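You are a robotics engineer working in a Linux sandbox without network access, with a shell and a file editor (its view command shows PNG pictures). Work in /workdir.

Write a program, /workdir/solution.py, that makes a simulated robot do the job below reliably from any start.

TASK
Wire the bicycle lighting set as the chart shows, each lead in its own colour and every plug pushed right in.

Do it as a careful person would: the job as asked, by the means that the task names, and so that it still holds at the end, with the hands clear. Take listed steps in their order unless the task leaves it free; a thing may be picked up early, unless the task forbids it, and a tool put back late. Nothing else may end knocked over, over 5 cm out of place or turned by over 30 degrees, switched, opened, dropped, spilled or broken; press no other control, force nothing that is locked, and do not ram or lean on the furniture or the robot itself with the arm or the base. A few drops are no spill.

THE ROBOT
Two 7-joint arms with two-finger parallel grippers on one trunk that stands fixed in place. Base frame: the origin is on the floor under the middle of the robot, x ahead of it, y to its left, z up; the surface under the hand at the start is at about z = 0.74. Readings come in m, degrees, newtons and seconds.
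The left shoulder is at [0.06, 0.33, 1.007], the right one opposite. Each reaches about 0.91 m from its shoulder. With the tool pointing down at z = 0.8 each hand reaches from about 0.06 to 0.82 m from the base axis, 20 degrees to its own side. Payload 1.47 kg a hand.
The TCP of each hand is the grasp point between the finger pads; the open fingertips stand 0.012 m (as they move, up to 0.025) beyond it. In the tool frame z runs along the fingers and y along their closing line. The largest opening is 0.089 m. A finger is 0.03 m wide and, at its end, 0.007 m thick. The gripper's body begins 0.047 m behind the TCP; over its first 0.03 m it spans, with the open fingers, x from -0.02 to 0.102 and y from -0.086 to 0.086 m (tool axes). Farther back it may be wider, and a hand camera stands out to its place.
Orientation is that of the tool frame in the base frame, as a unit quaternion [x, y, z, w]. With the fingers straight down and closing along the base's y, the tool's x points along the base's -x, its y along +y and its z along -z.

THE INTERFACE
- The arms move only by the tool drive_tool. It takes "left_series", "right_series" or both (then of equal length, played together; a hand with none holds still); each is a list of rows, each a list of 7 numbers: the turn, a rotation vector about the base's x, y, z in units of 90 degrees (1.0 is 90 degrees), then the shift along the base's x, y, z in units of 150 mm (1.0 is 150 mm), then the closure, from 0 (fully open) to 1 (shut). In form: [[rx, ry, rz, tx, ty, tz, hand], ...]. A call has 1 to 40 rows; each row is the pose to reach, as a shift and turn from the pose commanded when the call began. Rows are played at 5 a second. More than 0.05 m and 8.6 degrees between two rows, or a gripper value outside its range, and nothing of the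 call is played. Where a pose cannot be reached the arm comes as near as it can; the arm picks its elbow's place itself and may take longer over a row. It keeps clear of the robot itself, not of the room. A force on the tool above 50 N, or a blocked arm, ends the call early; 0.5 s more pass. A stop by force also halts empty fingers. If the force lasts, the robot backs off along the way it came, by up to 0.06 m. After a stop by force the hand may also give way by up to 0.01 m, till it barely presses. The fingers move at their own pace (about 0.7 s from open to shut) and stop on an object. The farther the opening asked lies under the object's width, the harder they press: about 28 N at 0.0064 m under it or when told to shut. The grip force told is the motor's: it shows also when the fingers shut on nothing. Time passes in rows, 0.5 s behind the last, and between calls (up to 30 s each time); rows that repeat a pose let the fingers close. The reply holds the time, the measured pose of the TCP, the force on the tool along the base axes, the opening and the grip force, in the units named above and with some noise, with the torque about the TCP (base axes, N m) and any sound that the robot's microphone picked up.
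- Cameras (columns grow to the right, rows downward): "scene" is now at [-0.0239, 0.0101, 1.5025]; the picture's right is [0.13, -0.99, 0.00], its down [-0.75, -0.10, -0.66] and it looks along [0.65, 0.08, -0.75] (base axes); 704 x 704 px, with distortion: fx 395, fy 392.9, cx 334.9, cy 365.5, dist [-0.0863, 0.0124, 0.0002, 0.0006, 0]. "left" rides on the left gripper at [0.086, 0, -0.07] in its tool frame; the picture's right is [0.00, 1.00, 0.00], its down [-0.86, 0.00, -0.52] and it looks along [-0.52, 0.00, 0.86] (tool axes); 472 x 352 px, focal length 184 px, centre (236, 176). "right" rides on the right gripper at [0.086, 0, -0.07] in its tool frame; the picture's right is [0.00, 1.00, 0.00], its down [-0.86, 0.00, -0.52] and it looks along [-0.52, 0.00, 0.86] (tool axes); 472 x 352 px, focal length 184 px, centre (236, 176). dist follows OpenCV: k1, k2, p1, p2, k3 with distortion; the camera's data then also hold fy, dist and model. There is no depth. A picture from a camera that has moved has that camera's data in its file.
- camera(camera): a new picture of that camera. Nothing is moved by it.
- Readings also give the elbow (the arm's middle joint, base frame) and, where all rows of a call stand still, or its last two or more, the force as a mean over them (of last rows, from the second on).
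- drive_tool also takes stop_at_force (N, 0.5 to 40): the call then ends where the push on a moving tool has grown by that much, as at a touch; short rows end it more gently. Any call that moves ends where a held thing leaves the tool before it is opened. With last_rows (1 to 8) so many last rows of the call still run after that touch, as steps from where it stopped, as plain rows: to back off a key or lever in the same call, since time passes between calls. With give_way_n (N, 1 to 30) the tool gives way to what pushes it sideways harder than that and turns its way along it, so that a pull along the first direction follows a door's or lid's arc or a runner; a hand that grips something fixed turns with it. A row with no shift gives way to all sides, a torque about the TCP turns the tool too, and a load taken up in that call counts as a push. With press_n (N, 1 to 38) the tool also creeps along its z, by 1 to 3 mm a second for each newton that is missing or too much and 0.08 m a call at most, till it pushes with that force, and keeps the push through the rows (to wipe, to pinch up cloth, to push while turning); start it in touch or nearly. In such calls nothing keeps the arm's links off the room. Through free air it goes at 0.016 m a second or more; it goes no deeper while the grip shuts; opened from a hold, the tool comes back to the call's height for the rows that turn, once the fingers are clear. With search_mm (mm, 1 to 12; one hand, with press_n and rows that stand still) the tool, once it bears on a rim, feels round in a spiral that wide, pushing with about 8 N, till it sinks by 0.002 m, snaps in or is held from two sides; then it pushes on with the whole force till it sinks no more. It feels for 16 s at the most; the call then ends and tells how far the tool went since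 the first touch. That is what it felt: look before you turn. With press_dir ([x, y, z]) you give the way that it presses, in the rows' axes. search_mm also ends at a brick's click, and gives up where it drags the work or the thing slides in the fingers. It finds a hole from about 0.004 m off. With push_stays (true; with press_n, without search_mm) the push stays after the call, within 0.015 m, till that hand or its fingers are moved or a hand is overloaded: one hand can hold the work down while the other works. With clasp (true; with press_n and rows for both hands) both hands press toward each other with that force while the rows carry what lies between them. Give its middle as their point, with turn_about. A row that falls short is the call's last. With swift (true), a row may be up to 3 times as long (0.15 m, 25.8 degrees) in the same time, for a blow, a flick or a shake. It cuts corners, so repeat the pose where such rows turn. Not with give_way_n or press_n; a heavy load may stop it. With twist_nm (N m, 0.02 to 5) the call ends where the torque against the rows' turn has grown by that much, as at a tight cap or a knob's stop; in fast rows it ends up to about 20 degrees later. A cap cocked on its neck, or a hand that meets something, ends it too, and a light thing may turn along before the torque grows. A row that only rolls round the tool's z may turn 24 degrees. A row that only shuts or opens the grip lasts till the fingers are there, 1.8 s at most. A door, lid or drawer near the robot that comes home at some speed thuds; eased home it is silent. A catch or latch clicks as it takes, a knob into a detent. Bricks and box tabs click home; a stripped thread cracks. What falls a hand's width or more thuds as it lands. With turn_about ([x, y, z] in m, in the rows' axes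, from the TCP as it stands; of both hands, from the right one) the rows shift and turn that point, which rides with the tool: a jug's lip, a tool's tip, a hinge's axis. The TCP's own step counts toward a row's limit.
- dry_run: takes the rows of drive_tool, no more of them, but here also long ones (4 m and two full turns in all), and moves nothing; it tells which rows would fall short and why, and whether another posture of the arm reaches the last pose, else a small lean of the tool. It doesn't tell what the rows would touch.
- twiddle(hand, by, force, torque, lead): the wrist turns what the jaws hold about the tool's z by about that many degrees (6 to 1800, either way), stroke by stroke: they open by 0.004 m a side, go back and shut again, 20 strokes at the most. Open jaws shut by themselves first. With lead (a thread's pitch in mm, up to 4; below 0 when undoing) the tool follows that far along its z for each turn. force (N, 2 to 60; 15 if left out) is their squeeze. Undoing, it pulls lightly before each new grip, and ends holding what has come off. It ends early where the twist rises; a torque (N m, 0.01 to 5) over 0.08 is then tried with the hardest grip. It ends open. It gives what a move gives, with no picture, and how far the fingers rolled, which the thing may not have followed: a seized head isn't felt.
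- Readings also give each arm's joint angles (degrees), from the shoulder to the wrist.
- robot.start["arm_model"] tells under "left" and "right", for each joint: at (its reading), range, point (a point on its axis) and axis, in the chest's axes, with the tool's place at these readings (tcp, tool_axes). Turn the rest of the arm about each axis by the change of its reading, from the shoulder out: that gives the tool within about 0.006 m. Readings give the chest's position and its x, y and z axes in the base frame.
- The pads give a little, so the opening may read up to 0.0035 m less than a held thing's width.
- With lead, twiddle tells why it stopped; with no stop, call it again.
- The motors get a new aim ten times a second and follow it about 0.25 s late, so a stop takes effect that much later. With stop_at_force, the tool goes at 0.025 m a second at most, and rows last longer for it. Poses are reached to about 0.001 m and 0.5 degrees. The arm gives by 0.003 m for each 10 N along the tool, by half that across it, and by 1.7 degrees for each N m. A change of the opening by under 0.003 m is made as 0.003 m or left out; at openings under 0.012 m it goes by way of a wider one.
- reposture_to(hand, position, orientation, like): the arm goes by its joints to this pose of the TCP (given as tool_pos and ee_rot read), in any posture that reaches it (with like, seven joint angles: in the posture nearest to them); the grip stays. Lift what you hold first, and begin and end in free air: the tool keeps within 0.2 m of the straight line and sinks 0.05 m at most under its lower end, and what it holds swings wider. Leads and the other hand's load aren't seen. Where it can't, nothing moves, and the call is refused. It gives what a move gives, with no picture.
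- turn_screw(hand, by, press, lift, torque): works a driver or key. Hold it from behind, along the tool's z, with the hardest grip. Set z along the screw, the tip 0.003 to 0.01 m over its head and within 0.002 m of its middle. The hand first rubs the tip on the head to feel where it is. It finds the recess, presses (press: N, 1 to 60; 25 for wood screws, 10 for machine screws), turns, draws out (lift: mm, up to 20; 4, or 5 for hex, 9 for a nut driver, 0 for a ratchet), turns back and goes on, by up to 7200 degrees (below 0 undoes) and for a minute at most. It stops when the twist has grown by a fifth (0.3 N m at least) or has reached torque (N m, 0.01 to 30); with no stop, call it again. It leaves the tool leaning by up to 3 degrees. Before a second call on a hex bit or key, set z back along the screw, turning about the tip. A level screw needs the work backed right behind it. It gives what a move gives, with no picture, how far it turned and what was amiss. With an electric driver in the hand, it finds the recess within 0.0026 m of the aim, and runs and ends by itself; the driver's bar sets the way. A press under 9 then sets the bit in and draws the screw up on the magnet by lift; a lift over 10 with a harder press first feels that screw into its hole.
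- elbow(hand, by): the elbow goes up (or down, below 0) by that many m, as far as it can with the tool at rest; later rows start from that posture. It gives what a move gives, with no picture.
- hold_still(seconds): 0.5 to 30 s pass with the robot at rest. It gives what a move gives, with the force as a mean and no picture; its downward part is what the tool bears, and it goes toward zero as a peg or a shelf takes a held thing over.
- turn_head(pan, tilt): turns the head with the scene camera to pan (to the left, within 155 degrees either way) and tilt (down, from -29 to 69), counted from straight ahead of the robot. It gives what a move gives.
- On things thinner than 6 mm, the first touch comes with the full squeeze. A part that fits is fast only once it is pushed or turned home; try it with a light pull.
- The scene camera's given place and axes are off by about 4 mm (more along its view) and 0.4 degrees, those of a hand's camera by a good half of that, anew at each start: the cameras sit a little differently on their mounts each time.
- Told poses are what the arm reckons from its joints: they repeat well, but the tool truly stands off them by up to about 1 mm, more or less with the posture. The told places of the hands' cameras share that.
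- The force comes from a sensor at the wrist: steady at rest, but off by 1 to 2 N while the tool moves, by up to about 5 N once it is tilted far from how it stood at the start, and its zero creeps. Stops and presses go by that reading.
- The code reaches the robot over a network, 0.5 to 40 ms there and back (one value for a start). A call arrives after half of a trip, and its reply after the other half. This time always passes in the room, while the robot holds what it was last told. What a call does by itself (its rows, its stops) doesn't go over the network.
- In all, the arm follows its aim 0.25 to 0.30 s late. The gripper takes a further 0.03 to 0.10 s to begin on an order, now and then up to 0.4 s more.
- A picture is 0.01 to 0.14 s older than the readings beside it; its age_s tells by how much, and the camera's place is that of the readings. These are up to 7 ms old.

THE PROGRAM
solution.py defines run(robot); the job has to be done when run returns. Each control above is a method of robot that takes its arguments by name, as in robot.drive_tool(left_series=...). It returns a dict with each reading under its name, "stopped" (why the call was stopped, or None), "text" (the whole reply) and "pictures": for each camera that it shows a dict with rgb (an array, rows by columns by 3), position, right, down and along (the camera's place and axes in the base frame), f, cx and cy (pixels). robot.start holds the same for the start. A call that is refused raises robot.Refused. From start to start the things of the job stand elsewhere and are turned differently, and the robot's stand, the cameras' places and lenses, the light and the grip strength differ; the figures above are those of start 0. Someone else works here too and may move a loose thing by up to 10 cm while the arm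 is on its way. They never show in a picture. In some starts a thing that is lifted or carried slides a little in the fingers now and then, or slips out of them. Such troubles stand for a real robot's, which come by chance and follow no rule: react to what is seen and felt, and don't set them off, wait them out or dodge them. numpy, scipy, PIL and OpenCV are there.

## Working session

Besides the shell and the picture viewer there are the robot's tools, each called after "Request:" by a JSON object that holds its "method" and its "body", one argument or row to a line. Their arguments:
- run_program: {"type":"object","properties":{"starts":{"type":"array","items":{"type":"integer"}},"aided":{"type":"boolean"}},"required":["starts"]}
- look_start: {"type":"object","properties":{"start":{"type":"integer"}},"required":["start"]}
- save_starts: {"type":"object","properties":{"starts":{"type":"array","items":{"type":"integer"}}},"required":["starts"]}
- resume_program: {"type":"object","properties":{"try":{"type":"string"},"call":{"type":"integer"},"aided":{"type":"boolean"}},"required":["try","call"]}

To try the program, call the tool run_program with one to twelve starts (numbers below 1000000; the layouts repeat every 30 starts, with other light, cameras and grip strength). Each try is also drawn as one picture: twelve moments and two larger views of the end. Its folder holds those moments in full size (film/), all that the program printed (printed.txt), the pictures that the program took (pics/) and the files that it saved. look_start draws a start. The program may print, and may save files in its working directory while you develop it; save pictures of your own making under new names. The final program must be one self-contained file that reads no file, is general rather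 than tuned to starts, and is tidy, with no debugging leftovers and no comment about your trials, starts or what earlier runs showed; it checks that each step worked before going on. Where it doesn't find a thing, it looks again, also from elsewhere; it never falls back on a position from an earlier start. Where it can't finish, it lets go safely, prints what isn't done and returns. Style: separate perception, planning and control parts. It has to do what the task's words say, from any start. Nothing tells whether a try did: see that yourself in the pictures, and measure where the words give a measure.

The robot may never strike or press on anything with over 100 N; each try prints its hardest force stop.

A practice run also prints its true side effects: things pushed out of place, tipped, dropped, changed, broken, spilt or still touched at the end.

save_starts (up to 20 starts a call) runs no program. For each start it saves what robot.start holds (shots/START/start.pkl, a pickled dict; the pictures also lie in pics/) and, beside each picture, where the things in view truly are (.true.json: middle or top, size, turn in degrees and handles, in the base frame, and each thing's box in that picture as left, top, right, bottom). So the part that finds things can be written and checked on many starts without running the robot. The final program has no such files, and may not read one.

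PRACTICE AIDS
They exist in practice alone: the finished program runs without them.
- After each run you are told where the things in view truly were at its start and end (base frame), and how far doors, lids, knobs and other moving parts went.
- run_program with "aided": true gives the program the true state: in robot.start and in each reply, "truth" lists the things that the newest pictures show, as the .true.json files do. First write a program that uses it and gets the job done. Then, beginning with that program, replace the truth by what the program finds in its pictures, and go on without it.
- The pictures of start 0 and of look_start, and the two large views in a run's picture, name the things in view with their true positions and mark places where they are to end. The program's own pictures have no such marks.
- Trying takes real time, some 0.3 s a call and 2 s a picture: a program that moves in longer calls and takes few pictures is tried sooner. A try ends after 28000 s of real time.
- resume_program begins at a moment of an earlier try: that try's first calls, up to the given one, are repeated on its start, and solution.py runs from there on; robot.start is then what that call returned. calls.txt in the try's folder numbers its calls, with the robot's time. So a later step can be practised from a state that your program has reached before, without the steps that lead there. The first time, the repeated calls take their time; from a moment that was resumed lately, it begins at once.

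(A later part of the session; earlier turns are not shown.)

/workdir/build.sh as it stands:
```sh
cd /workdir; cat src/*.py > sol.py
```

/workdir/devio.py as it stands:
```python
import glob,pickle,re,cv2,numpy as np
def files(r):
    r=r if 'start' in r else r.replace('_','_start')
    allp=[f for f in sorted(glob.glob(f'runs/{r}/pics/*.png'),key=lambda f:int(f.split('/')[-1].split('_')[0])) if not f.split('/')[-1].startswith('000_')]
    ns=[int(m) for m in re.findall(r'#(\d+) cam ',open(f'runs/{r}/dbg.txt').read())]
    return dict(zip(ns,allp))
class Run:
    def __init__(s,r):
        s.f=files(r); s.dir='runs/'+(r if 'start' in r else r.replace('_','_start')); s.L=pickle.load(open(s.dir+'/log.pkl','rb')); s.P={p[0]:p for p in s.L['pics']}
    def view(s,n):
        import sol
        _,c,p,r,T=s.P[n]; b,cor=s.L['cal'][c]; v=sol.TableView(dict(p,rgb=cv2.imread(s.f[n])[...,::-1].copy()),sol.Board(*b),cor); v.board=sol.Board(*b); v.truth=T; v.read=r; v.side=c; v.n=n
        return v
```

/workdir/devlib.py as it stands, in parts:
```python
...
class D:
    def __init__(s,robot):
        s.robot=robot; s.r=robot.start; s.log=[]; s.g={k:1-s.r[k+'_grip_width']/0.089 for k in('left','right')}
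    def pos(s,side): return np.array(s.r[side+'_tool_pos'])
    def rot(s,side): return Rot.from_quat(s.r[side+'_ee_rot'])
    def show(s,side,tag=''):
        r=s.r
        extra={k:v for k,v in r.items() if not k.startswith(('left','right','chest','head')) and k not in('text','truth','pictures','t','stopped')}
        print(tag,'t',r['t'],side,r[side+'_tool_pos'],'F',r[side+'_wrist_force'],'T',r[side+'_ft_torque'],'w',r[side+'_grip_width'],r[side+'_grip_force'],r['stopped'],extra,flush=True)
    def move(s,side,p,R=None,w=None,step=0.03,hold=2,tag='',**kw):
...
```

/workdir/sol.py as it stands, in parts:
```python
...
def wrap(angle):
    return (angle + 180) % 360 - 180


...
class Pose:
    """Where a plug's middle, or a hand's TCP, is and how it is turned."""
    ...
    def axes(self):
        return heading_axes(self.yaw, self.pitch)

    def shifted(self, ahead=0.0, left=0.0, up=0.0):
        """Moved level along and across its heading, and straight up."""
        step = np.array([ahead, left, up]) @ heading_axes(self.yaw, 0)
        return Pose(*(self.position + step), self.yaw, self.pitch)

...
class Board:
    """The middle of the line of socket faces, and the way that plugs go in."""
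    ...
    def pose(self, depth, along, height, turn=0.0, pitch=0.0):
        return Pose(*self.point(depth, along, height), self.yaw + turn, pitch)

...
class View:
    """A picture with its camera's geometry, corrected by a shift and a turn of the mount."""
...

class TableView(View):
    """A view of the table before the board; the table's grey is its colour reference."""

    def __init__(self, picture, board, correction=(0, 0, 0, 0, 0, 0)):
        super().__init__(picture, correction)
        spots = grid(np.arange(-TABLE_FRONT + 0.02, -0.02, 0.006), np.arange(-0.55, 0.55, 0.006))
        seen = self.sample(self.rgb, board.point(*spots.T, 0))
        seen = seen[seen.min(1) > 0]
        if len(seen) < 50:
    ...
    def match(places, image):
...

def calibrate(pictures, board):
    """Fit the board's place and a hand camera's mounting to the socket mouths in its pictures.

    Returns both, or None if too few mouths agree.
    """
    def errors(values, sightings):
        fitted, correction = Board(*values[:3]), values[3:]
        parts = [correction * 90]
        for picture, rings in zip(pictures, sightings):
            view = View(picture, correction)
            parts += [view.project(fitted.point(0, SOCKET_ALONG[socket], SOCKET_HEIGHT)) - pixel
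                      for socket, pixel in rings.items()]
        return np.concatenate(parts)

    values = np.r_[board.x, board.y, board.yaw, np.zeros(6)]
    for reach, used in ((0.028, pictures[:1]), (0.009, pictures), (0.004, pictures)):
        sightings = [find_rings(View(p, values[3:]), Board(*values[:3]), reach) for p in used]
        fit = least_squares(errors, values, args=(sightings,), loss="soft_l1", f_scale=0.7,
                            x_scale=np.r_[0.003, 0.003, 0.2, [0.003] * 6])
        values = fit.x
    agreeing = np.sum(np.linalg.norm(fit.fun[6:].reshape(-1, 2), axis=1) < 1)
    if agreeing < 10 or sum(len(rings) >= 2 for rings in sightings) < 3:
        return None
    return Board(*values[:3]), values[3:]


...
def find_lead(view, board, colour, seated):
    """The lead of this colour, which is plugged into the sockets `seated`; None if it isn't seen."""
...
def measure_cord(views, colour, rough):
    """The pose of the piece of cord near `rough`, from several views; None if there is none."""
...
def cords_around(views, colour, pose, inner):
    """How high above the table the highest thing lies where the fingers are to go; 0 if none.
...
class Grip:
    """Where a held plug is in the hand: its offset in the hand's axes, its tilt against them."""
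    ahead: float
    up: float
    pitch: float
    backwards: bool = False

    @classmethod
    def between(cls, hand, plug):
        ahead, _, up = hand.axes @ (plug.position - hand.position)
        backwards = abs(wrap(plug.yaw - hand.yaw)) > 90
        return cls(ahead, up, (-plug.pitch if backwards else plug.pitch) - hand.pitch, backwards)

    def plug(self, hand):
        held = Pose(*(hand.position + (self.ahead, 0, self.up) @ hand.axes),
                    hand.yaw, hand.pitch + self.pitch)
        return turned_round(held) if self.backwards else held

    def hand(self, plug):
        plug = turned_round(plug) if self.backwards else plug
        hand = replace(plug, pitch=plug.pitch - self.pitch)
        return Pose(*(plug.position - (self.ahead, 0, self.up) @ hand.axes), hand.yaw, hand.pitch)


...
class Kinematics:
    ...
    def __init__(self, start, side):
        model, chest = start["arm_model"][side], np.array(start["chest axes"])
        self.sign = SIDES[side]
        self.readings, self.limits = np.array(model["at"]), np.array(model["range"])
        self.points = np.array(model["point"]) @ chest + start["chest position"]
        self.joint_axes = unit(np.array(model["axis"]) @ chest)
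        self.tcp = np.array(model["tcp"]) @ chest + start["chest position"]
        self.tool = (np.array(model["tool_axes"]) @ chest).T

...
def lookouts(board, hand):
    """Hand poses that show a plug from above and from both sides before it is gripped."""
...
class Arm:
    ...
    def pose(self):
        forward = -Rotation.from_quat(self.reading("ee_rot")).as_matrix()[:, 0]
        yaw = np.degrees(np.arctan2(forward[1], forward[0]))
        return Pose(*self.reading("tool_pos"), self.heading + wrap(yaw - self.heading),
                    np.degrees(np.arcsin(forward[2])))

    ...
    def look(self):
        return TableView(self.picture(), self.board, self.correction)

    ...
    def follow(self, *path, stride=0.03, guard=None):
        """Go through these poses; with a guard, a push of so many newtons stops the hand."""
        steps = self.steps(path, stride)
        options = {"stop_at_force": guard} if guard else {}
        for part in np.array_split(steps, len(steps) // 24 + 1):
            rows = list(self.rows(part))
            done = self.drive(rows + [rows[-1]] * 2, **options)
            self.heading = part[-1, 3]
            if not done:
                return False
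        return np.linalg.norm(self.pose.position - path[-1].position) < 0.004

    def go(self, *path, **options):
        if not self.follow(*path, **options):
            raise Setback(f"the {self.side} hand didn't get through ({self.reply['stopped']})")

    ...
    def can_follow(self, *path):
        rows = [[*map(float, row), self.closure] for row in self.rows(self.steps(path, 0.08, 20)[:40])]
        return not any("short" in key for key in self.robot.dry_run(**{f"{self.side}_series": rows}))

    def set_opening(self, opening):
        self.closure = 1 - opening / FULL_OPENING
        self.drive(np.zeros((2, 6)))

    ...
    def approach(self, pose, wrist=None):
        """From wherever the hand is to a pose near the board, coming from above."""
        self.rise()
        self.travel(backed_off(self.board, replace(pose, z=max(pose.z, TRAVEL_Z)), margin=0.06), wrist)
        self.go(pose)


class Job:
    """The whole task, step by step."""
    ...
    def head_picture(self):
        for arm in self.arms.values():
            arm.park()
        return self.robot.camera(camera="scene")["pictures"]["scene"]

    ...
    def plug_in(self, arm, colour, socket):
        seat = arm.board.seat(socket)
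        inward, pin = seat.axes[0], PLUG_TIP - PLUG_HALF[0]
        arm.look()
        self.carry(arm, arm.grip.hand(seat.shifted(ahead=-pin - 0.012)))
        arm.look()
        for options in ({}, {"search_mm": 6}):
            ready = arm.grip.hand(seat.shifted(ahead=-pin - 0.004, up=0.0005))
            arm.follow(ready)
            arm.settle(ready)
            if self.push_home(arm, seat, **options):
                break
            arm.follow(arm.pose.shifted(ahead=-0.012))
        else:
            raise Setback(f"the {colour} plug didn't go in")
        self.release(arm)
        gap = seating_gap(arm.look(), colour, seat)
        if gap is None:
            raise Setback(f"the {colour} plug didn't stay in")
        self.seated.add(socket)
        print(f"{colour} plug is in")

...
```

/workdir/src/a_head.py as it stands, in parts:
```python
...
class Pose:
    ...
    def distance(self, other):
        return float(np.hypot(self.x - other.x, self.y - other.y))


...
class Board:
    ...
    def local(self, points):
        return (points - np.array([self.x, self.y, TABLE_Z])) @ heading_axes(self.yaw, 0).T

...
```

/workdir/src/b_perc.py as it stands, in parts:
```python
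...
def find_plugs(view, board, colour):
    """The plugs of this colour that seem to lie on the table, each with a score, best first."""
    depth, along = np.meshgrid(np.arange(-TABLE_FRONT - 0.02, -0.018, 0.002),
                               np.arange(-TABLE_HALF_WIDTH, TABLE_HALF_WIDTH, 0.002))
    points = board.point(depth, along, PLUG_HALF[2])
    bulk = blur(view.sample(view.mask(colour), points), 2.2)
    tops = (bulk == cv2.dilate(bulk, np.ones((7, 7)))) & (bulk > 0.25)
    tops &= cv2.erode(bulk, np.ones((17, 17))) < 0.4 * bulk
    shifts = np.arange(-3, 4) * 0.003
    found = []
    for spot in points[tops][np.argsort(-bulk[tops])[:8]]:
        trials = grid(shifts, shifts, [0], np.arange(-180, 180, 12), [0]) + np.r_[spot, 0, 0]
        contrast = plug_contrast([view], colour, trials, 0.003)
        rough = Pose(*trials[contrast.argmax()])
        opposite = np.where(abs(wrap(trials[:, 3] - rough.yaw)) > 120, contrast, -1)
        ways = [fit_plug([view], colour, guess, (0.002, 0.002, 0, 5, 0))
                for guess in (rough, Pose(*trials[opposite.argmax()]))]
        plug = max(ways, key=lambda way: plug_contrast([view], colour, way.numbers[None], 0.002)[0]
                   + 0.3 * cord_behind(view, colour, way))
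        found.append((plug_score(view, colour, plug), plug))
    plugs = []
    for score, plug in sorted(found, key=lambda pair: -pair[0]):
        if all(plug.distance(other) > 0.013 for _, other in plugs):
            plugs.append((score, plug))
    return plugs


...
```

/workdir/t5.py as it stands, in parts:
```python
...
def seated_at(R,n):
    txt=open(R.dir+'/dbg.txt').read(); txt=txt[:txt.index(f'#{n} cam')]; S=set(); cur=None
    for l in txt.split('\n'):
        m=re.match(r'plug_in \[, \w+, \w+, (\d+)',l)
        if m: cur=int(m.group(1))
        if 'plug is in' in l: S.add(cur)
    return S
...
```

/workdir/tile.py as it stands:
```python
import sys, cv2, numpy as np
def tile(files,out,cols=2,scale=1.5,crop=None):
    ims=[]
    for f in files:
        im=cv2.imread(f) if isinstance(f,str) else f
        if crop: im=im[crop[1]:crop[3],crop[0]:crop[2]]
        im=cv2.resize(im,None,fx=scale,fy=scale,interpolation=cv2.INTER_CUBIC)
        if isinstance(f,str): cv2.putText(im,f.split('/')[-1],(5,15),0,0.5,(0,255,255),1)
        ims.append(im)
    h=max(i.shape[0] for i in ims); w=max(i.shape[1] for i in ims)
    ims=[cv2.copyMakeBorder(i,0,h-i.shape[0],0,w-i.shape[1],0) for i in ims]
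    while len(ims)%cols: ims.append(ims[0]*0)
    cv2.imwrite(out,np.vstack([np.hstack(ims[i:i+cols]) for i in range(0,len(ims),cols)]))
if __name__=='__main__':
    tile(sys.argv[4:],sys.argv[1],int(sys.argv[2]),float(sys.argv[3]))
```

View /workdir/v/a.png

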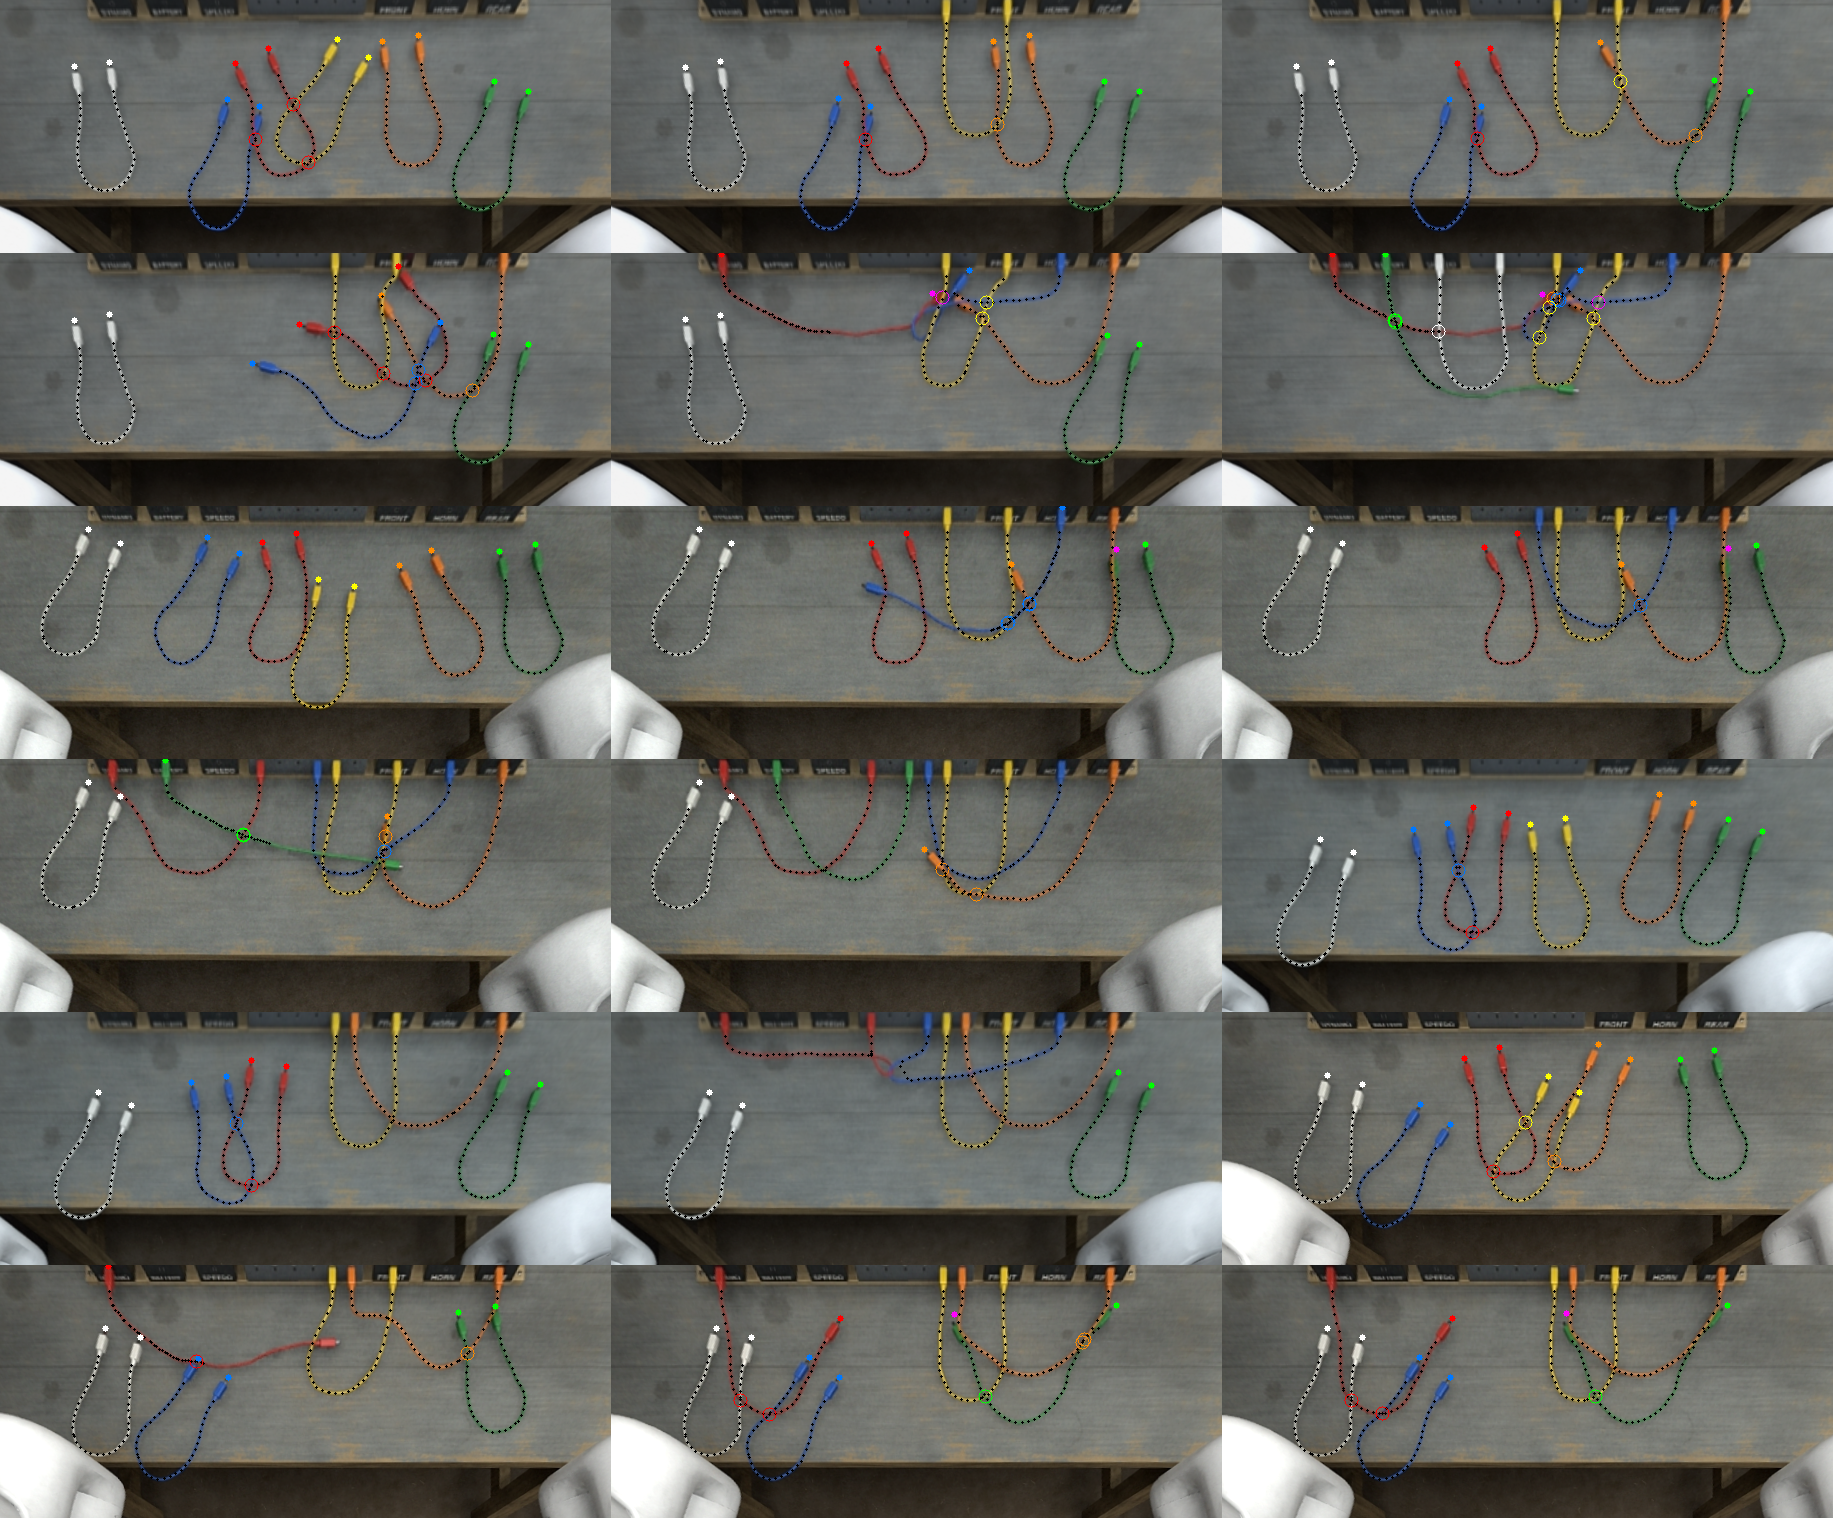

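```bash
cd /workdir; cat > t6.py <<'EOF'
from t5 import *
for r,n,c in (('008_3',170,'blue'),('008_3',337,'green'),('008_0',211,'red'),('008_12',455,'green'),('008_12',327,'red'),('008_3',199,'green'),('008_0',431,'green')):
    v=Run(r).view(n); print(r,n,c,[(round(s,2),v.board.local(p.position)[:2].round(3).tolist(),round(p.yaw)) for s,p in find_plugs(v,v.board,c)])
EOF
python t6.py
```

```text
008_3 170 blue [(0.8, [0.004, -0.272], -5), (0.77, [-0.119, 0.082], 72), (0.23, [-0.079, -0.25], 154), (0.2, [-0.2, -0.141], -94), (0.18, [-0.138, 0.039], -120), (0.18, [-0.143, 0.01], -108), (0.17, [-0.202, -0.104], 96)]
008_3 337 green [(0.75, [0.004, 0.263], 3), (0.72, [-0.163, -0.162], -99), (0.21, [-0.141, -0.051], 74), (0.19, [-0.156, -0.099], -108), (0.19, [-0.055, 0.217], -111), (0.18, [-0.152, -0.067], -107), (0.18, [-0.136, 0.034], -113), (0.17, [-0.087, 0.157], -112)]
008_0 211 red [(0.85, [0.004, 0.37], 3), (0.76, [-0.11, -0.042], -90), (0.31, [-0.04, 0.362], 35), (0.26, [-0.107, 0.299], -134), (0.2, [-0.126, 0.047], -81), (0.19, [-0.134, 0.07], 120), (0.18, [-0.108, 0.011], 85)]
008_12 455 green [(0.75, [0.004, 0.266], 3), (0.71, [-0.221, -0.073], -92), (0.28, [-0.067, 0.256], -164), (0.22, [-0.119, 0.241], 25), (0.18, [-0.018, 0.263], -166), (0.16, [-0.225, 0.059], 96), (0.12, [-0.225, 0.006], 107), (0.08, [-0.223, -0.027], 97)]
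008_12 327 red [(0.77, [0.004, 0.365], 6), (0.41, [-0.046, -0.044], -59), (0.27, [-0.084, 0.275], -122), (0.24, [-0.058, 0.315], 57), (0.24, [-0.101, 0.238], -119), (0.22, [-0.101, 0.03], -73), (0.18, [-0.103, 0.214], -102), (0.17, [-0.113, 0.058], 108)]
008_3 199 green [(0.69, [-0.067, -0.437], 10), (0.16, [-0.27, -0.399], -148), (0.15, [-0.066, -0.383], -11), (0.14, [-0.236, -0.377], 34), (0.12, [-0.177, -0.474], 14), (0.1, [-0.108, -0.441], 179)]
008_0 431 green [(0.46, [-0.07, -0.354], 150), (0.36, [-0.096, -0.075], 38), (0.2, [-0.218, -0.269], -46), (0.19, [-0.121, -0.091], -154), (0.19, [-0.227, -0.145], 38), (0.19, [-0.245, -0.231], 120), (0.17, [-0.245, -0.152], 65), (0.17, [-0.255, -0.204], 98)]
```

```bash
cd /workdir; python - <<'EOF'
s=open('src/b_perc.py').read()
s=s.replace('''        if all(plug.distance(other) > 0.013 for _, other in plugs):''','''        if board.local(plug.position)[0] < -0.012 and all(plug.distance(p) > 0.013 for _, p in plugs):''')
open('src/b_perc.py','w').write(s)
EOF
sh build.sh; ls runs/008_start3; sed -n '1,5p;190,205p' runs/008_start3/calls.txt | cut -c1-150; grep -n '#19[0-9] \|#20[0-1] ' runs/008_start3/dbg.txt | cut -c1-200; cat solution.py
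```

```text
__pycache__
calls.txt
dbg.txt
film
film.png
log.pkl
pics
printed.txt
sol_used.py
solution.py
1 1.6 s turn_head
2 5.0 s reposture_to
3 8.4 s reposture_to
4 8.4 s camera
5 11.7 s reposture_to
190 313.4 s drive_tool
191 314.5 s drive_tool
192 315.6 s drive_tool
193 316.8 s drive_tool
194 317.9 s drive_tool
195 319.6 s drive_tool
196 319.6 s camera
197 321.6 s drive_tool
198 324.1 s reposture_to
199 324.1 s camera
200 326.0 s drive_tool
201 328.5 s reposture_to
202 330.2 s drive_tool
203 330.3 s camera
204 330.5 s dry_run
205 331.8 s drive_tool
283:  #190 t313 drive l  p [591.1, -67.4, 804.1] F [-12.8, 3.9, 3.8] w 13.3 J [19, 49, 27, -128]  
284:  #191 t314 drive l  p [591.0, -67.4, 804.0] F [-4.7, 0.3, 1.0] w 13.3 J [19, 49, 27, -127]  
285:  #192 t316 drive l  p [590.9, -67.3, 803.9] F [-3.1, -0.4, 0.0] w 13.3 J [19, 48, 27, -127]  
286:  #193 t317 drive l  p [590.8, -67.3, 803.9] F [-1.5, -1.8, -1.4] w 13.3 J [18, 48, 27, -127]  
288:  #194 t318 drive l  p [591.6, -66.4, 805.0] F [-0.1, 0.3, 0.1] w 21.1 J [18, 48, 27, -127]  
289:  #195 t320 drive l  p [591.6, -65.8, 864.6] F [-0.1, -0.2, 0.3] w 21.1 J [18, 43, 29, -129]  
290:  #196 cam left
293:  #197 t322 drive l  p [523.3, -66.3, 930.2] F [0.1, -0.2, 0.1] w 21.1 J [16, 29, 33, -126]  
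294:  #198 t324 repos l {'like': [-80.0, -6.0, 45.0, 124.0, 1.0, 55.0, -151.0]} p [439.4, 599.7, 960.3] F [-0.3, 0.1, 0.2] w 21.1 J [-76, -5, 41, -151]  
295:  #199 cam scene
300:  #200 t326 drive l  p [439.8, 599.8, 960.5] F [-0.1, 0.0, 0.0] w 24.1 J [-76, -5, 41, -150]  
301:  #201 t328 repos l {'like': [15.0, 13.0, 20.0, 108.0, -5.0, 60.0, -115.0]} p [496.3, 41.0, 930.2] F [-0.2, 0.1, 0.0] w 24.1 J [14, 13, 21, -114]  
import sys; sys.path.insert(0,'/workdir')
import dev
def run(robot): dev.run(robot)
```

```bash
cd /workdir; cat > dev.py <<'EOF'
"""Dev wrapper: logs calls and perception results of sol.py to dbg.txt / log.pkl"""
import sys,pickle,time,traceback,builtins,importlib.util,shutil,os,re
import numpy as np
def fmt(x):
    n=type(x).__name__
    if n=='Pose': return f'({x.x*1000:.1f},{x.y*1000:.1f},{x.z*1000:.1f} y{x.yaw:.1f} p{x.pitch:.1f})'
    if n=='Grip': return f'Grip({x.ahead*1000:.1f},{x.up*1000:.1f},p{x.pitch:.1f})'
    if n=='Carrier': return f'{x.side}{x.wrist}'
    if n=='Board': return f'Board({x.x*1000:.1f},{x.y*1000:.1f},{x.yaw:.2f})'
    if n=='Lead': return f'{x.colour}[{fmt(x.ends)} {x.sockets} {"".join("H" if h else "-" for h in x.hidden)} n{len(x.cord)}]'
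    if n=='Arm': return x.side
    if n in('View','TableView'): return f'V{getattr(x,"idx","")}'
    if isinstance(x,(float,np.floating)): return f'{x:.4g}'
    if isinstance(x,np.ndarray): return np.array2string(x,precision=4,suppress_small=True,max_line_width=300) if x.size<10 else f'arr{x.shape}'
    if isinstance(x,dict): return 'pic' if 'rgb' in x else '{'+', '.join(f'{k}:{fmt(v)}' for k,v in x.items())+'}'
    if isinstance(x,(list,tuple)): return '['+', '.join(fmt(v) for v in x[:6])+']'
    if n in('Job','Planner'): return ''
    if hasattr(x,'__dataclass_fields__'): return n+'('+', '.join((v.colour if type(v).__name__=='Lead' else fmt(v)) for v in (getattr(x,k) for k in x.__dataclass_fields__))+')'
    return str(x)
class Proxy:
    def __init__(s,robot,out): s.r=robot; s.out=out; s.start=robot.start; s.Refused=robot.Refused; s.n=0; s.pics=[]; s.last=robot.start; s.truth=None
    def __getattr__(s,name):
        f=getattr(s.r,name)
        def call(**kw):
            s.n+=1
            try: r=f(**kw)
            except s.Refused as e: s.out(f'  #{s.n} {name} REFUSED {e}'); raise
            if name=='camera':
                c=kw['camera']; p=r['pictures'][c]; p['idx']=s.n; s.truth=r.get('truth') or []
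                s.pics.append((s.n,c,{k:v for k,v in p.items() if k!='rgb'},{k:v for k,v in s.last.items() if k not in('pictures','text','truth','arm_model')},s.truth))
                s.out(f'  #{s.n} cam {c}')
            elif name=='dry_run': s.out(f'  #{s.n} dry',[(k,str(v)[:200]) for k,v in r.items() if 'short' in k])
            else:
                s.last=r; side=kw.get('hand') or ('left' if 'left_series' in kw else 'right')
                opts={k[:5]:(np.round(v).astype(int).tolist() if k=='like' else v) for k,v in kw.items() if k in('stop_at_force','press_n','search_mm','like')}
                s.out(f'  #{s.n} t{r["t"]:.0f} {name[:5]} {side[0]} {opts or ""} p',(np.array(r[side+'_tool_pos'])*1000).round(1).tolist(),'F',r[side+'_wrist_force'],'w',round(r[side+'_grip_width']*1000,1),'J',np.round(r[side+'_joint angles']).astype(int)[[0,1,2,3,6]].tolist(),r.get('heard') or '',r['stopped'] or '')
            return r
        return call
def restore(sol,P,run,n):
    """Job as it was in try `run` at call n"""
    d='/workdir/runs/'+run.replace('_','_start'); L=pickle.load(open(d+'/log.pkl','rb')); num=int(run.split('_')[1].split('-')[0])
    st=L.get('start') or pickle.load(open(f'/workdir/shots/{num}/start.pkl','rb'))
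    P.start=dict(P.start,**{k:st[k] for k in('arm_model','chest axes','chest position')}); P.n=n
    J=sol.Job(P)
    for k,a in J.arms.items(): a.board=sol.Board(*L['cal'][k][0]); a.correction=L['cal'][k][1]; a.closure=1-a.opening/.089
    J.board=sol.Board(*L['cal']['scene'][0]); J.head_correction=L['cal']['scene'][1]
    J.wiring=dict(red=(3,0),white=(4,2),green=(5,1),blue=(6,10),yellow=(7,9),orange=(8,11))
    if 'seated' in L: J.seated=set(max((k,v) for k,v in L['seated'] if k<=n)[1])
    else:
        txt=open(d+'/dbg.txt').read(); txt=txt[:txt.index(f'#{n} ')]
        for l in txt.split('\n'):
            m=re.match(r'plug_in \[, \w+, \w+, (\d+)',l)
            if m: cur=int(m.group(1))
            if 'plug is in' in l: J.seated.add(cur)
    return J
def run(robot,hook=None,main=None):
    shutil.copy('/workdir/sol.py','sol_used.py')
    spec=importlib.util.spec_from_file_location('sol','sol_used.py'); sol=importlib.util.module_from_spec(spec); sys.modules['sol']=sol; spec.loader.exec_module(sol)
    f=open('dbg.txt','w'); out=lambda *a:print(*a,file=f,flush=True)
    P=Proxy(robot,out); recs=[]; said=[]; seated=[(0,())]; job=[]
    def pr(*a): out('>>>',*a); said.append(f'#{P.n} '+' '.join(map(str,a)))
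    sol.print=pr
    def trace(owner,name,before=False,extra=None):
        if owner is None or not hasattr(owner,name): return
        fn=getattr(owner,name)
        def w(*a,**k):
            if job: seated.append((P.n,tuple(job[0].seated)))
            if before: out(f'{name}',fmt(list(a)))
            r=fn(*a,**k)
            if not before: out(f'{name}',fmt(list(a)),'->',fmt(r),extra(a,r) if extra else '')
            return r
        setattr(owner,name,w)
    def tr(colour,p):
        T=[t for t in P.truth or [] if t['name']==colour+' plug']
        if not T or p is None: return ''
        t=min(T,key=lambda t:np.linalg.norm(t['centre']-p.position)); return f'TRUTH err {((p.position-t["centre"])@p.axes.T*1000).round(1)} yaw {t["yaw"]+90} tilt {t["tilt"]} z {t["centre"][2]}'
    vi=sol.View.__init__
    def vinit(s,p,*a): vi(s,p,*a); s.idx=p.get('idx')
    sol.View.__init__=vinit
    exec(open('/workdir/dev_trace.py').read(),dict(trace=trace,sol=sol,tr=tr,out=out,fmt=fmt,P=P,recs=recs,np=np))
    ji=sol.Job.__init__
    def jinit(s,r): ji(s,r); job.append(s)
    sol.Job.__init__=jinit
    if hook: hook(sol,P,out)
    t=time.time()
    try: main(sol,P,out) if main else sol.run(P)
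    except Exception: out(traceback.format_exc()); print(traceback.format_exc()[-600:])
    J=job[0]; cal={k:(tuple(vars(a.board).values()) if a.board else None,a.correction) for k,a in J.arms.items()}
    cal['scene']=(tuple(vars(J.board).values()) if J.board else None,J.head_correction)
    pickle.dump(dict(pics=P.pics,cal=cal,grips=recs,seated=seated,start={k:P.start[k] for k in('arm_model','chest axes','chest position')}),open('log.pkl','wb'))
    again=[s for s in said if 'again' in s]; print(len(again),'setbacks;',[s[:60] for s in again[-3:]],said[-1:],'calls',P.n,'real',round(time.time()-t),'sim',P.last['t'])
EOF
cat > dev_trace.py <<'EOF'
for n in('calibrate','seating_gap','measure_cord','cords_around'): trace(sol,n)
trace(sol,'measure_plug',extra=lambda a,r:tr(a[1],r))
EOF
cat > exp.py <<'EOF'
import dev,numpy as np
from dataclasses import replace
def main(sol,P,out):
    J=dev.restore(sol,P,'008_3',199); B=J.board; Pose=sol.Pose
    def survey():
        v=sol.TableView(J.head_picture(),B,J.head_correction)
        L={c:sol.find_lead(v,B,c,[s for s in J.wiring[c] if s in J.seated]) for c in J.wiring}
        for l in L.values(): out(dev.fmt(l),[ (B.local(e.position)[:2].round(3).tolist(),round(e.yaw)) for e in l.ends])
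        return L
    def relay(side,lead,i,depth,along,heading,yaws,drag=0.03):
        arm=J.arms[side]; c=lead.cord; t=c[i+2]-c[i-2]; yaw=np.degrees(np.arctan2(t[1],t[0]))
        yaw=min((yaw,sol.wrap(yaw+180)),key=lambda y:abs(sol.wrap(y-yaws[0])))
        rough=Pose(*c[i],yaw); hand=replace(rough,z=.74+.0252+.001)
        strand=max(((len(c)-1-i) if e else i)*.006 for e in lead.loose)+.05
        arm.set_opening(.018); looks=sol.lookouts(arm.board,hand)
        arm.approach(looks[0]); views=[arm.look()]
        for p in looks[1:]: arm.go(p); views.append(arm.look())
        m=sol.measure_cord(views,lead.colour,rough); sol.cords_around(views,lead.colour,m,.006)
        hand=replace(m,z=m.z-.002+.0252)
        arm.go(hand.shifted(up=.05),hand.shifted(up=.012)); arm.follow(hand.shifted(up=.0005),stride=.004,guard=4); arm.look()
        arm.set_opening(0); arm.look()
        top=hand.shifted(up=strand+.02)
        for k in(.2,.5,1): arm.follow(hand.shifted(up=k*(strand+.02)),stride=.01,guard=4); P.camera(camera='scene')
        arm.look()
        goal=B.pose(depth,along,0,heading); over=Pose(goal.x,goal.y,top.z,yaws[1])
        out('can',arm.can_follow(over)); arm.follow(over,stride=.015); P.camera(camera='scene')
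        def at(back,h): p=goal.shifted(ahead=-back); return Pose(p.x,p.y,.74+.0252+h,yaws[1])
        arm.follow(at(0,strand-.005),at(.3*strand,.85*strand),at(.6*strand,.6*strand),stride=.012); P.camera(camera='scene')
        arm.follow(at(.85*strand,.3*strand),at(strand-.01,.02),at(strand-.025+drag,.004),stride=.012); P.camera(camera='scene')
        arm.set_opening(.02); arm.follow(arm.pose.shifted(up=.06),stride=.01,guard=4); arm.look()
    L=survey()
    relay('right',L['green'],len(L['green'].cord)//2,-.27,.0,80,(-90,-10))
    L=survey()
    o=L['orange']; relay('right',o,len(o.cord)-24,-.2,-.42,-30,(-90,-120))
    L=survey()
def run(robot): dev.run(robot,main=main)
EOF
cat > solution.py <<'EOF'
import sys; sys.path.insert(0,'/workdir')
import exp
def run(robot): exp.run(robot)
EOF
```

```text
(no output)
```

Request:
{"method": "resume_program", "body": {
  "try": "008_start3",
  "call": 199,
  "aided": true
}}

```text
start 3: the program ran to its end; ended at 428 s after 70 calls; force stops 0; side effects: none; picture: runs/009_start3/film.png
truly, at the start (base frame, m): red lead middle [0.434, -0.004, 0.743]; red plug middle [0.547, 0.026, 0.746], turned -75.0 degrees; red plug middle [0.565, -0.038, 0.746], turned -75.0 degrees; green lead middle [0.416, -0.475, 0.743]; green plug middle [0.531, -0.419, 0.746], turned -79.0 degrees; green plug middle [0.544, -0.483, 0.746], turned -79.0 degrees; white lead middle [0.445, 0.389, 0.743]; white plug middle [0.572, 0.372, 0.746], turned -112.0 degrees; white plug middle [0.547, 0.311, 0.746], turned -112.0 degrees; yellow lead middle [0.35, -0.08, 0.743]; yellow plug middle [0.478, -0.069, 0.746], turned -100.0 degrees; yellow plug middle [0.466, -0.134, 0.746], turned -100.0 degrees; blue lead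 middle [0.431, 0.171, 0.743]; blue plug middle [0.557, 0.147, 0.746], turned -115.0 degrees; blue plug middle [0.529, 0.088, 0.746], turned -115.0 degrees; orange lead middle [0.41, -0.321, 0.743]
truly, at the end (base frame, m): red lead middle [0.433, -0.021, 0.743]; red plug middle [0.542, 0.016, 0.746], turned -64.0 degrees; red plug middle [0.565, -0.038, 0.746], turned -73.0 degrees; green lead middle [0.312, -0.238, 0.743]; green plug middle [0.307, -0.106, 0.746], turned -9.0 degrees; green plug middle [0.367, -0.126, 0.746], turned -12.0 degrees; white lead middle [0.445, 0.389, 0.743]; white plug middle [0.572, 0.372, 0.746], turned -112.0 degrees; white plug middle [0.547, 0.311, 0.746], turned -112.0 degrees; yellow lead middle [0.473, -0.165, 0.756]; yellow plug middle [0.595, -0.101, 0.779], turned -90.0 degrees; yellow plug middle [0.595, -0.21, 0.779], turned -90.0 degrees; blue lead middle [0.476, -0.194, 0.754]; blue plug middle [0.585, -0.067, 0.746], turned -65.0 degrees; blue plug middle [0.595, -0.305, 0.78], turned -91.0 degrees; orange lead middle [0.444, -0.392, 0.754]
0 setbacks; [] [] calls 269 real 166 sim 428.1
```

```bash
cd /workdir; cut -c1-260 runs/009_start3/dbg.txt; ls runs/009_start3/pics | tr '\n' ' '
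```

```text
  #200 t326 repos l {'like': [-80, -6, 45, 124, 1, 55, -151]} p [440.0, 600.2, 960.2] F [0.2, 0.2, 0.2] w 20.7 J [-77, -5, 42, 124, -150]  
  #201 t326 repos r {'like': [-80, -5, 45, 124, 1, 55, -151]} p [440.1, -599.9, 960.1] F [-0.3, 0.1, -0.1] w 20.7 J [-82, -6, 46, 124, -151]  
  #202 cam scene
red[[(565.5,-38.6,746.5 y15.8 p0.0), (542.0,15.6,746.5 y25.2 p0.0)] [None, None] -- n73] [([-0.044, 0.011], 16), ([-0.067, 0.065], 25)]
white[[(573.3,372.8,746.5 y-21.5 p0.0), (547.3,312.4,746.5 y-22.8 p0.0)] [None, None] -- n73] [([-0.035, 0.422], -22), ([-0.062, 0.362], -23)]
green[[(543.5,-486.6,746.5 y9.5 p0.0), (535.9,-429.5,746.5 y2.8 p0.0)] [None, None] -H n73] [([-0.066, -0.437], 10), ([-0.073, -0.38], 3)]
blue[[(594.1,-66.4,780.0 y0.0 p0.0), (594.2,-304.4,780.0 y0.0 p0.0)] [6, 10] -- n73] [([-0.015, -0.017], 0), ([-0.015, -0.255], 0)]
yellow[[(594.1,-100.4,780.0 y0.0 p0.0), (594.1,-209.4,780.0 y0.0 p0.0)] [7, 9] -- n71] [([-0.015, -0.051], 0), ([-0.015, -0.16], 0)]
orange[[(594.2,-399.4,780.0 y0.0 p0.0), (508.2,-238.0,746.5 y26.5 p0.0)] [11, None] -- n73] [([-0.015, -0.35], 0), ([-0.101, -0.188], 26)]
  #203 t330 drive r  p [440.1, -600.0, 960.1] F [-0.3, 0.0, -0.1] w 18.0 J [-82, -6, 46, 124, -151]  
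  #204 t331 repos r {'like': [-58, -21, 20, 143, 8, 57, -144]} p [342.2, -544.0, 929.8] F [-0.4, 0.2, 0.2] w 18.0 J [-54, -21, 16, 144, -142]  
  #205 t332 drive r  p [344.8, -544.3, 851.6] F [0.0, -0.2, 0.1] w 18.0 J [-54, -11, 17, 149, -140]  
  #206 cam right
  #207 t334 drive r  p [380.5, -496.8, 826.0] F [-0.3, -0.1, -0.1] w 18.0 J [-50, -9, 26, 153, -122]  
  #208 cam right
  #209 t336 drive r  p [292.2, -512.4, 826.2] F [-0.2, 0.1, -0.1] w 18.0 J [-51, -23, 18, 166, -138]  
  #210 cam right
measure_cord [[V206, V208, V210], green, (334.1,-490.0,742.0 y-80.5 p0.0)] -> (336.1,-489.6,743.0 y-80.5 p0.0) 
cords_around [[V206, V208, V210], green, (336.1,-489.6,743.0 y-80.5 p0.0), 0.006] -> 0 
  #211 t338 drive r  p [335.7, -489.4, 777.9] F [0.0, 0.0, 0.3] w 18.0 J [-49, -5, 20, 160, -132]  
  #212 t339 drive r {'stop_': 4} p [336.2, -490.2, 767.2] F [0.1, -0.4, 0.2] w 18.0 J [-49, -2, 20, 160, -132]  
  #213 cam right
  #214 t340 drive r  p [336.2, -490.2, 767.2] F [0.2, -0.2, 0.3] w 2.0 J [-49, -2, 20, 160, -132]  
  #215 cam right
  #216 t343 drive r {'stop_': 4} p [336.4, -489.2, 823.0] F [0.1, 0.0, 0.0] w 2.0 J [-47, -14, 18, 158, -135]  
  #217 cam scene
  #218 t348 drive r {'stop_': 4} p [335.9, -490.3, 909.3] F [0.0, 0.2, 0.0] w 2.0 J [-48, -27, 17, 151, -137]  
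  #219 cam scene
  #220 t354 drive r {'stop_': 4} p [336.0, -488.7, 1052.4] F [-0.2, -0.3, -0.3] w 1.7 J [-48, -33, 14, 132, -137]  
  #221 cam scene
  #222 cam right
  #223 dry []
can True
  #224 t358 drive r  p [337.3, -269.8, 1052.3] F [-0.2, -0.1, -0.4] w 1.7 J [-28, -46, 27, 136, -144]  
  #225 t362 drive r  p [339.5, -49.3, 1052.1] F [0.2, -0.4, -0.3] w 1.4 J [-20, -30, 51, 119, -146]  
  #226 cam scene
  #227 t367 drive r  p [311.1, -207.0, 924.5] F [0.2, -0.1, 0.1] w 1.4 J [-8, -43, 32, 155, -164]  
  #228 cam scene
  #229 t372 drive r  p [291.5, -316.7, 769.6] F [-0.2, 0.3, 0.4] w 1.4 J [-2, -20, 8, 177, -172]  
  #230 cam scene
  #231 t373 drive r  p [291.5, -316.7, 769.6] F [0.1, 0.0, 0.4] w 20.1 J [-2, -20, 8, 177, -172]  
  #232 t376 drive r {'stop_': 4} p [292.2, -316.7, 829.7] F [0.3, 0.1, 0.0] w 20.1 J [3, -37, 0, 174, -168]  
  #233 cam right
  #234 t378 drive r  p [292.2, -316.3, 930.0] F [-0.1, 0.0, -0.2] w 20.1 J [6, -50, -2, 162, -164]  
  #235 t380 repos r {'like': [-80, -5, 45, 124, 1, 55, -151]} p [440.0, -600.5, 959.9] F [-0.1, 0.0, -0.1] w 20.1 J [-75, -5, 40, 124, -150]  
  #236 cam scene
red[[(565.5,-38.7,746.5 y15.8 p0.0), (542.0,15.4,746.5 y25.2 p0.0)] [None, None] -- n73] [([-0.044, 0.011], 16), ([-0.067, 0.065], 25)]
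white[[(573.3,372.6,746.5 y-22.0 p0.0), (547.3,312.6,746.5 y-22.2 p0.0)] [None, None] -- n73] [([-0.035, 0.422], -22), ([-0.061, 0.362], -22)]
green[[(305.8,-104.9,746.5 y79.8 p0.0), (366.4,-125.8,746.5 y76.2 p0.0)] [None, None] -- n73] [([-0.303, -0.055], 80), ([-0.243, -0.076], 76)]
blue[[(594.1,-66.4,780.0 y0.0 p0.0), (594.2,-304.4,780.0 y0.0 p0.0)] [6, 10] -- n73] [([-0.015, -0.017], 0), ([-0.015, -0.255], 0)]
yellow[[(594.1,-100.4,780.0 y0.0 p0.0), (594.1,-209.4,780.0 y0.0 p0.0)] [7, 9] -- n71] [([-0.015, -0.051], 0), ([-0.015, -0.16], 0)]
orange[[(594.2,-399.4,780.0 y0.0 p0.0), (507.3,-238.2,746.5 y27.8 p0.0)] [11, None] -- n73] [([-0.015, -0.35], 0), ([-0.102, -0.189], 28)]
  #237 t384 drive r  p [440.1, -599.9, 960.0] F [-0.3, 0.0, -0.2] w 17.3 J [-75, -5, 40, 124, -150]  
  #238 t386 repos r {'like': [-30, -38, 20, 155, 14, 63, -76]} p [339.7, -368.8, 929.7] F [0.2, 0.0, 0.2] w 17.3 J [-27, -38, 18, 155, -74]  
  #239 t388 drive r  p [340.3, -369.0, 851.5] F [-0.1, 0.2, 0.2] w 17.3 J [-26, -28, 20, 163, -74]  
  #240 cam right
  #241 t390 drive r  p [400.1, -360.8, 826.1] F [-0.1, 0.2, 0.0] w 17.3 J [-32, -9, 30, 151, -58]  
  #242 cam right
  #243 t391 drive r  p [324.7, -310.9, 826.1] F [0.1, 0.1, -0.1] w 17.3 J [-22, -27, 33, 164, -59]  
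  #244 cam right
measure_cord [[V240, V242, V244], orange, (371.0,-323.4,742.0 y-124.3 p0.0)] -> (370.1,-322.9,743.0 y-118.3 p0.0) 
cords_around [[V240, V242, V244], orange, (370.1,-322.9,743.0 y-118.3 p0.0), 0.006] -> 0 
  #245 t393 drive r  p [370.2, -323.2, 779.1] F [0.3, 0.2, 0.1] w 17.3 J [-26, -7, 29, 161, -67]  
  #246 t395 drive r {'stop_': 4} p [370.1, -323.0, 766.4] F [0.2, 0.4, 0.1] w 17.3 J [-27, -4, 30, 162, -64]  
  #247 cam right
  #248 t396 drive r  p [370.1, -323.0, 766.4] F [0.1, 0.3, 0.2] w 2.7 J [-27, -4, 30, 162, -64]  
  #249 cam right
  #250 t399 drive r {'stop_': 4} p [370.0, -322.5, 807.8] F [-0.1, 0.2, 0.0] w 2.7 J [-24, -14, 28, 161, -68]  
  #251 cam scene
  #252 t402 drive r {'stop_': 4} p [370.5, -322.9, 869.9] F [0.2, -0.1, 0.0] w 2.7 J [-24, -25, 26, 156, -72]  
  #253 cam scene
  #254 t407 drive r {'stop_': 4} p [370.2, -323.2, 974.5] F [1.5, -0.7, -1.1] w 2.4 J [-24, -34, 21, 145, -72]  
  #255 cam scene
  #256 cam right
  #257 dry []
can True
  #258 t410 drive r  p [408.8, -469.1, 973.4] F [-0.1, 0.3, 0.5] w 2.0 J [-32, -19, 9, 134, -85]  
  #259 cam scene
  #260 t415 drive r  p [312.3, -413.3, 878.1] F [1.4, 0.2, -0.1] w 1.7 J [-29, -36, 11, 164, -85]  
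  #261 cam scene
  #262 t419 drive r  p [250.9, -379.0, 781.4] F [0.1, 0.0, 0.1] w 0.0 J [31, -62, -71, 177, -32]  stopped in row 12 (right hand): the held thing left the tool; the commanded pose is now the measured one
  #263 cam scene
  #264 t420 drive r  p [251.0, -379.0, 781.4] F [0.1, -0.1, 0.0] w 20.1 J [31, -62, -71, 177, -32]  
  #265 t423 drive r {'stop_': 4} p [250.7, -378.9, 841.2] F [0.0, -0.1, 0.3] w 20.1 J [29, -74, -54, 175, -35]  
  #266 cam right
  #267 t425 drive r  p [250.6, -378.2, 930.2] F [0.1, 0.0, 0.3] w 20.1 J [35, -77, -38, 164, -34]  
  #268 t428 repos r {'like': [-80, -5, 45, 124, 1, 55, -151]} p [440.1, -600.2, 960.2] F [-0.4, 0.1, 0.1] w 20.1 J [-75, -5, 40, 124, -150]  
  #269 cam scene
red[[(565.5,-38.7,746.5 y15.5 p0.0), (542.0,15.6,746.5 y25.2 p0.0)] [None, None] -- n73] [([-0.044, 0.011], 16), ([-0.067, 0.065], 25)]
white[[(573.3,372.8,746.5 y-22.2 p0.0), (548.2,312.3,746.5 y-22.5 p0.0)] [None, None] -- n73] [([-0.035, 0.422], -22), ([-0.061, 0.362], -22)]
green[[(305.6,-104.7,746.5 y80.8 p0.0), (366.3,-125.4,746.5 y77.0 p0.0)] [None, None] -- n73] [([-0.303, -0.055], 81), ([-0.243, -0.076], 77)]
blue[[(594.1,-66.4,780.0 y0.0 p0.0), (594.2,-304.4,780.0 y0.0 p0.0)] [6, 10] -- n73] [([-0.015, -0.017], 0), ([-0.015, -0.255], 0)]
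yellow[[(594.1,-100.4,780.0 y0.0 p0.0), (594.1,-209.4,780.0 y0.0 p0.0)] [7, 9] -- n71] [([-0.015, -0.051], 0), ([-0.015, -0.16], 0)]
orange[[(594.2,-399.4,780.0 y0.0 p0.0), (524.7,-389.0,746.5 y-8.2 p0.0)] [11, None] -- n72] [([-0.015, -0.35], 0), ([-0.084, -0.339], -8)]
232_scene.json 232_scene.png 235_scene.json 235_scene.png 239_right.json 239_right.png 241_right.json 241_right.png 243_right.json 243_right.png 246_right.json 246_right.png 248_right.json 248_right.png 250_scene.json 250_scene.png 252_scene.json 252_scene.png 254_scene.json 254_scene.png 255_right.json 255_right.png 259_scene.json 259_scene.png 261_scene.json 261_scene.png 263_scene.json 263_scene.png 266_right.json 266_right.png 269_scene.json 269_scene.png 273_right.json 273_right.png 275_right.json 275_right.png 277_right.json 277_right.png 280_right.json 280_right.png 282_right.json 282_right.png 284_scene.json 284_scene.png 286_scene.json 286_scene.png 288_scene.json 288_scene.png 289_right.json 289_right.png 292_scene.json 292_scene.png 294_scene.json 294_scene.png 296_scene.json 296_scene.png 299_right.json 299_right.png 302_scene.json 302_scene.png 
```

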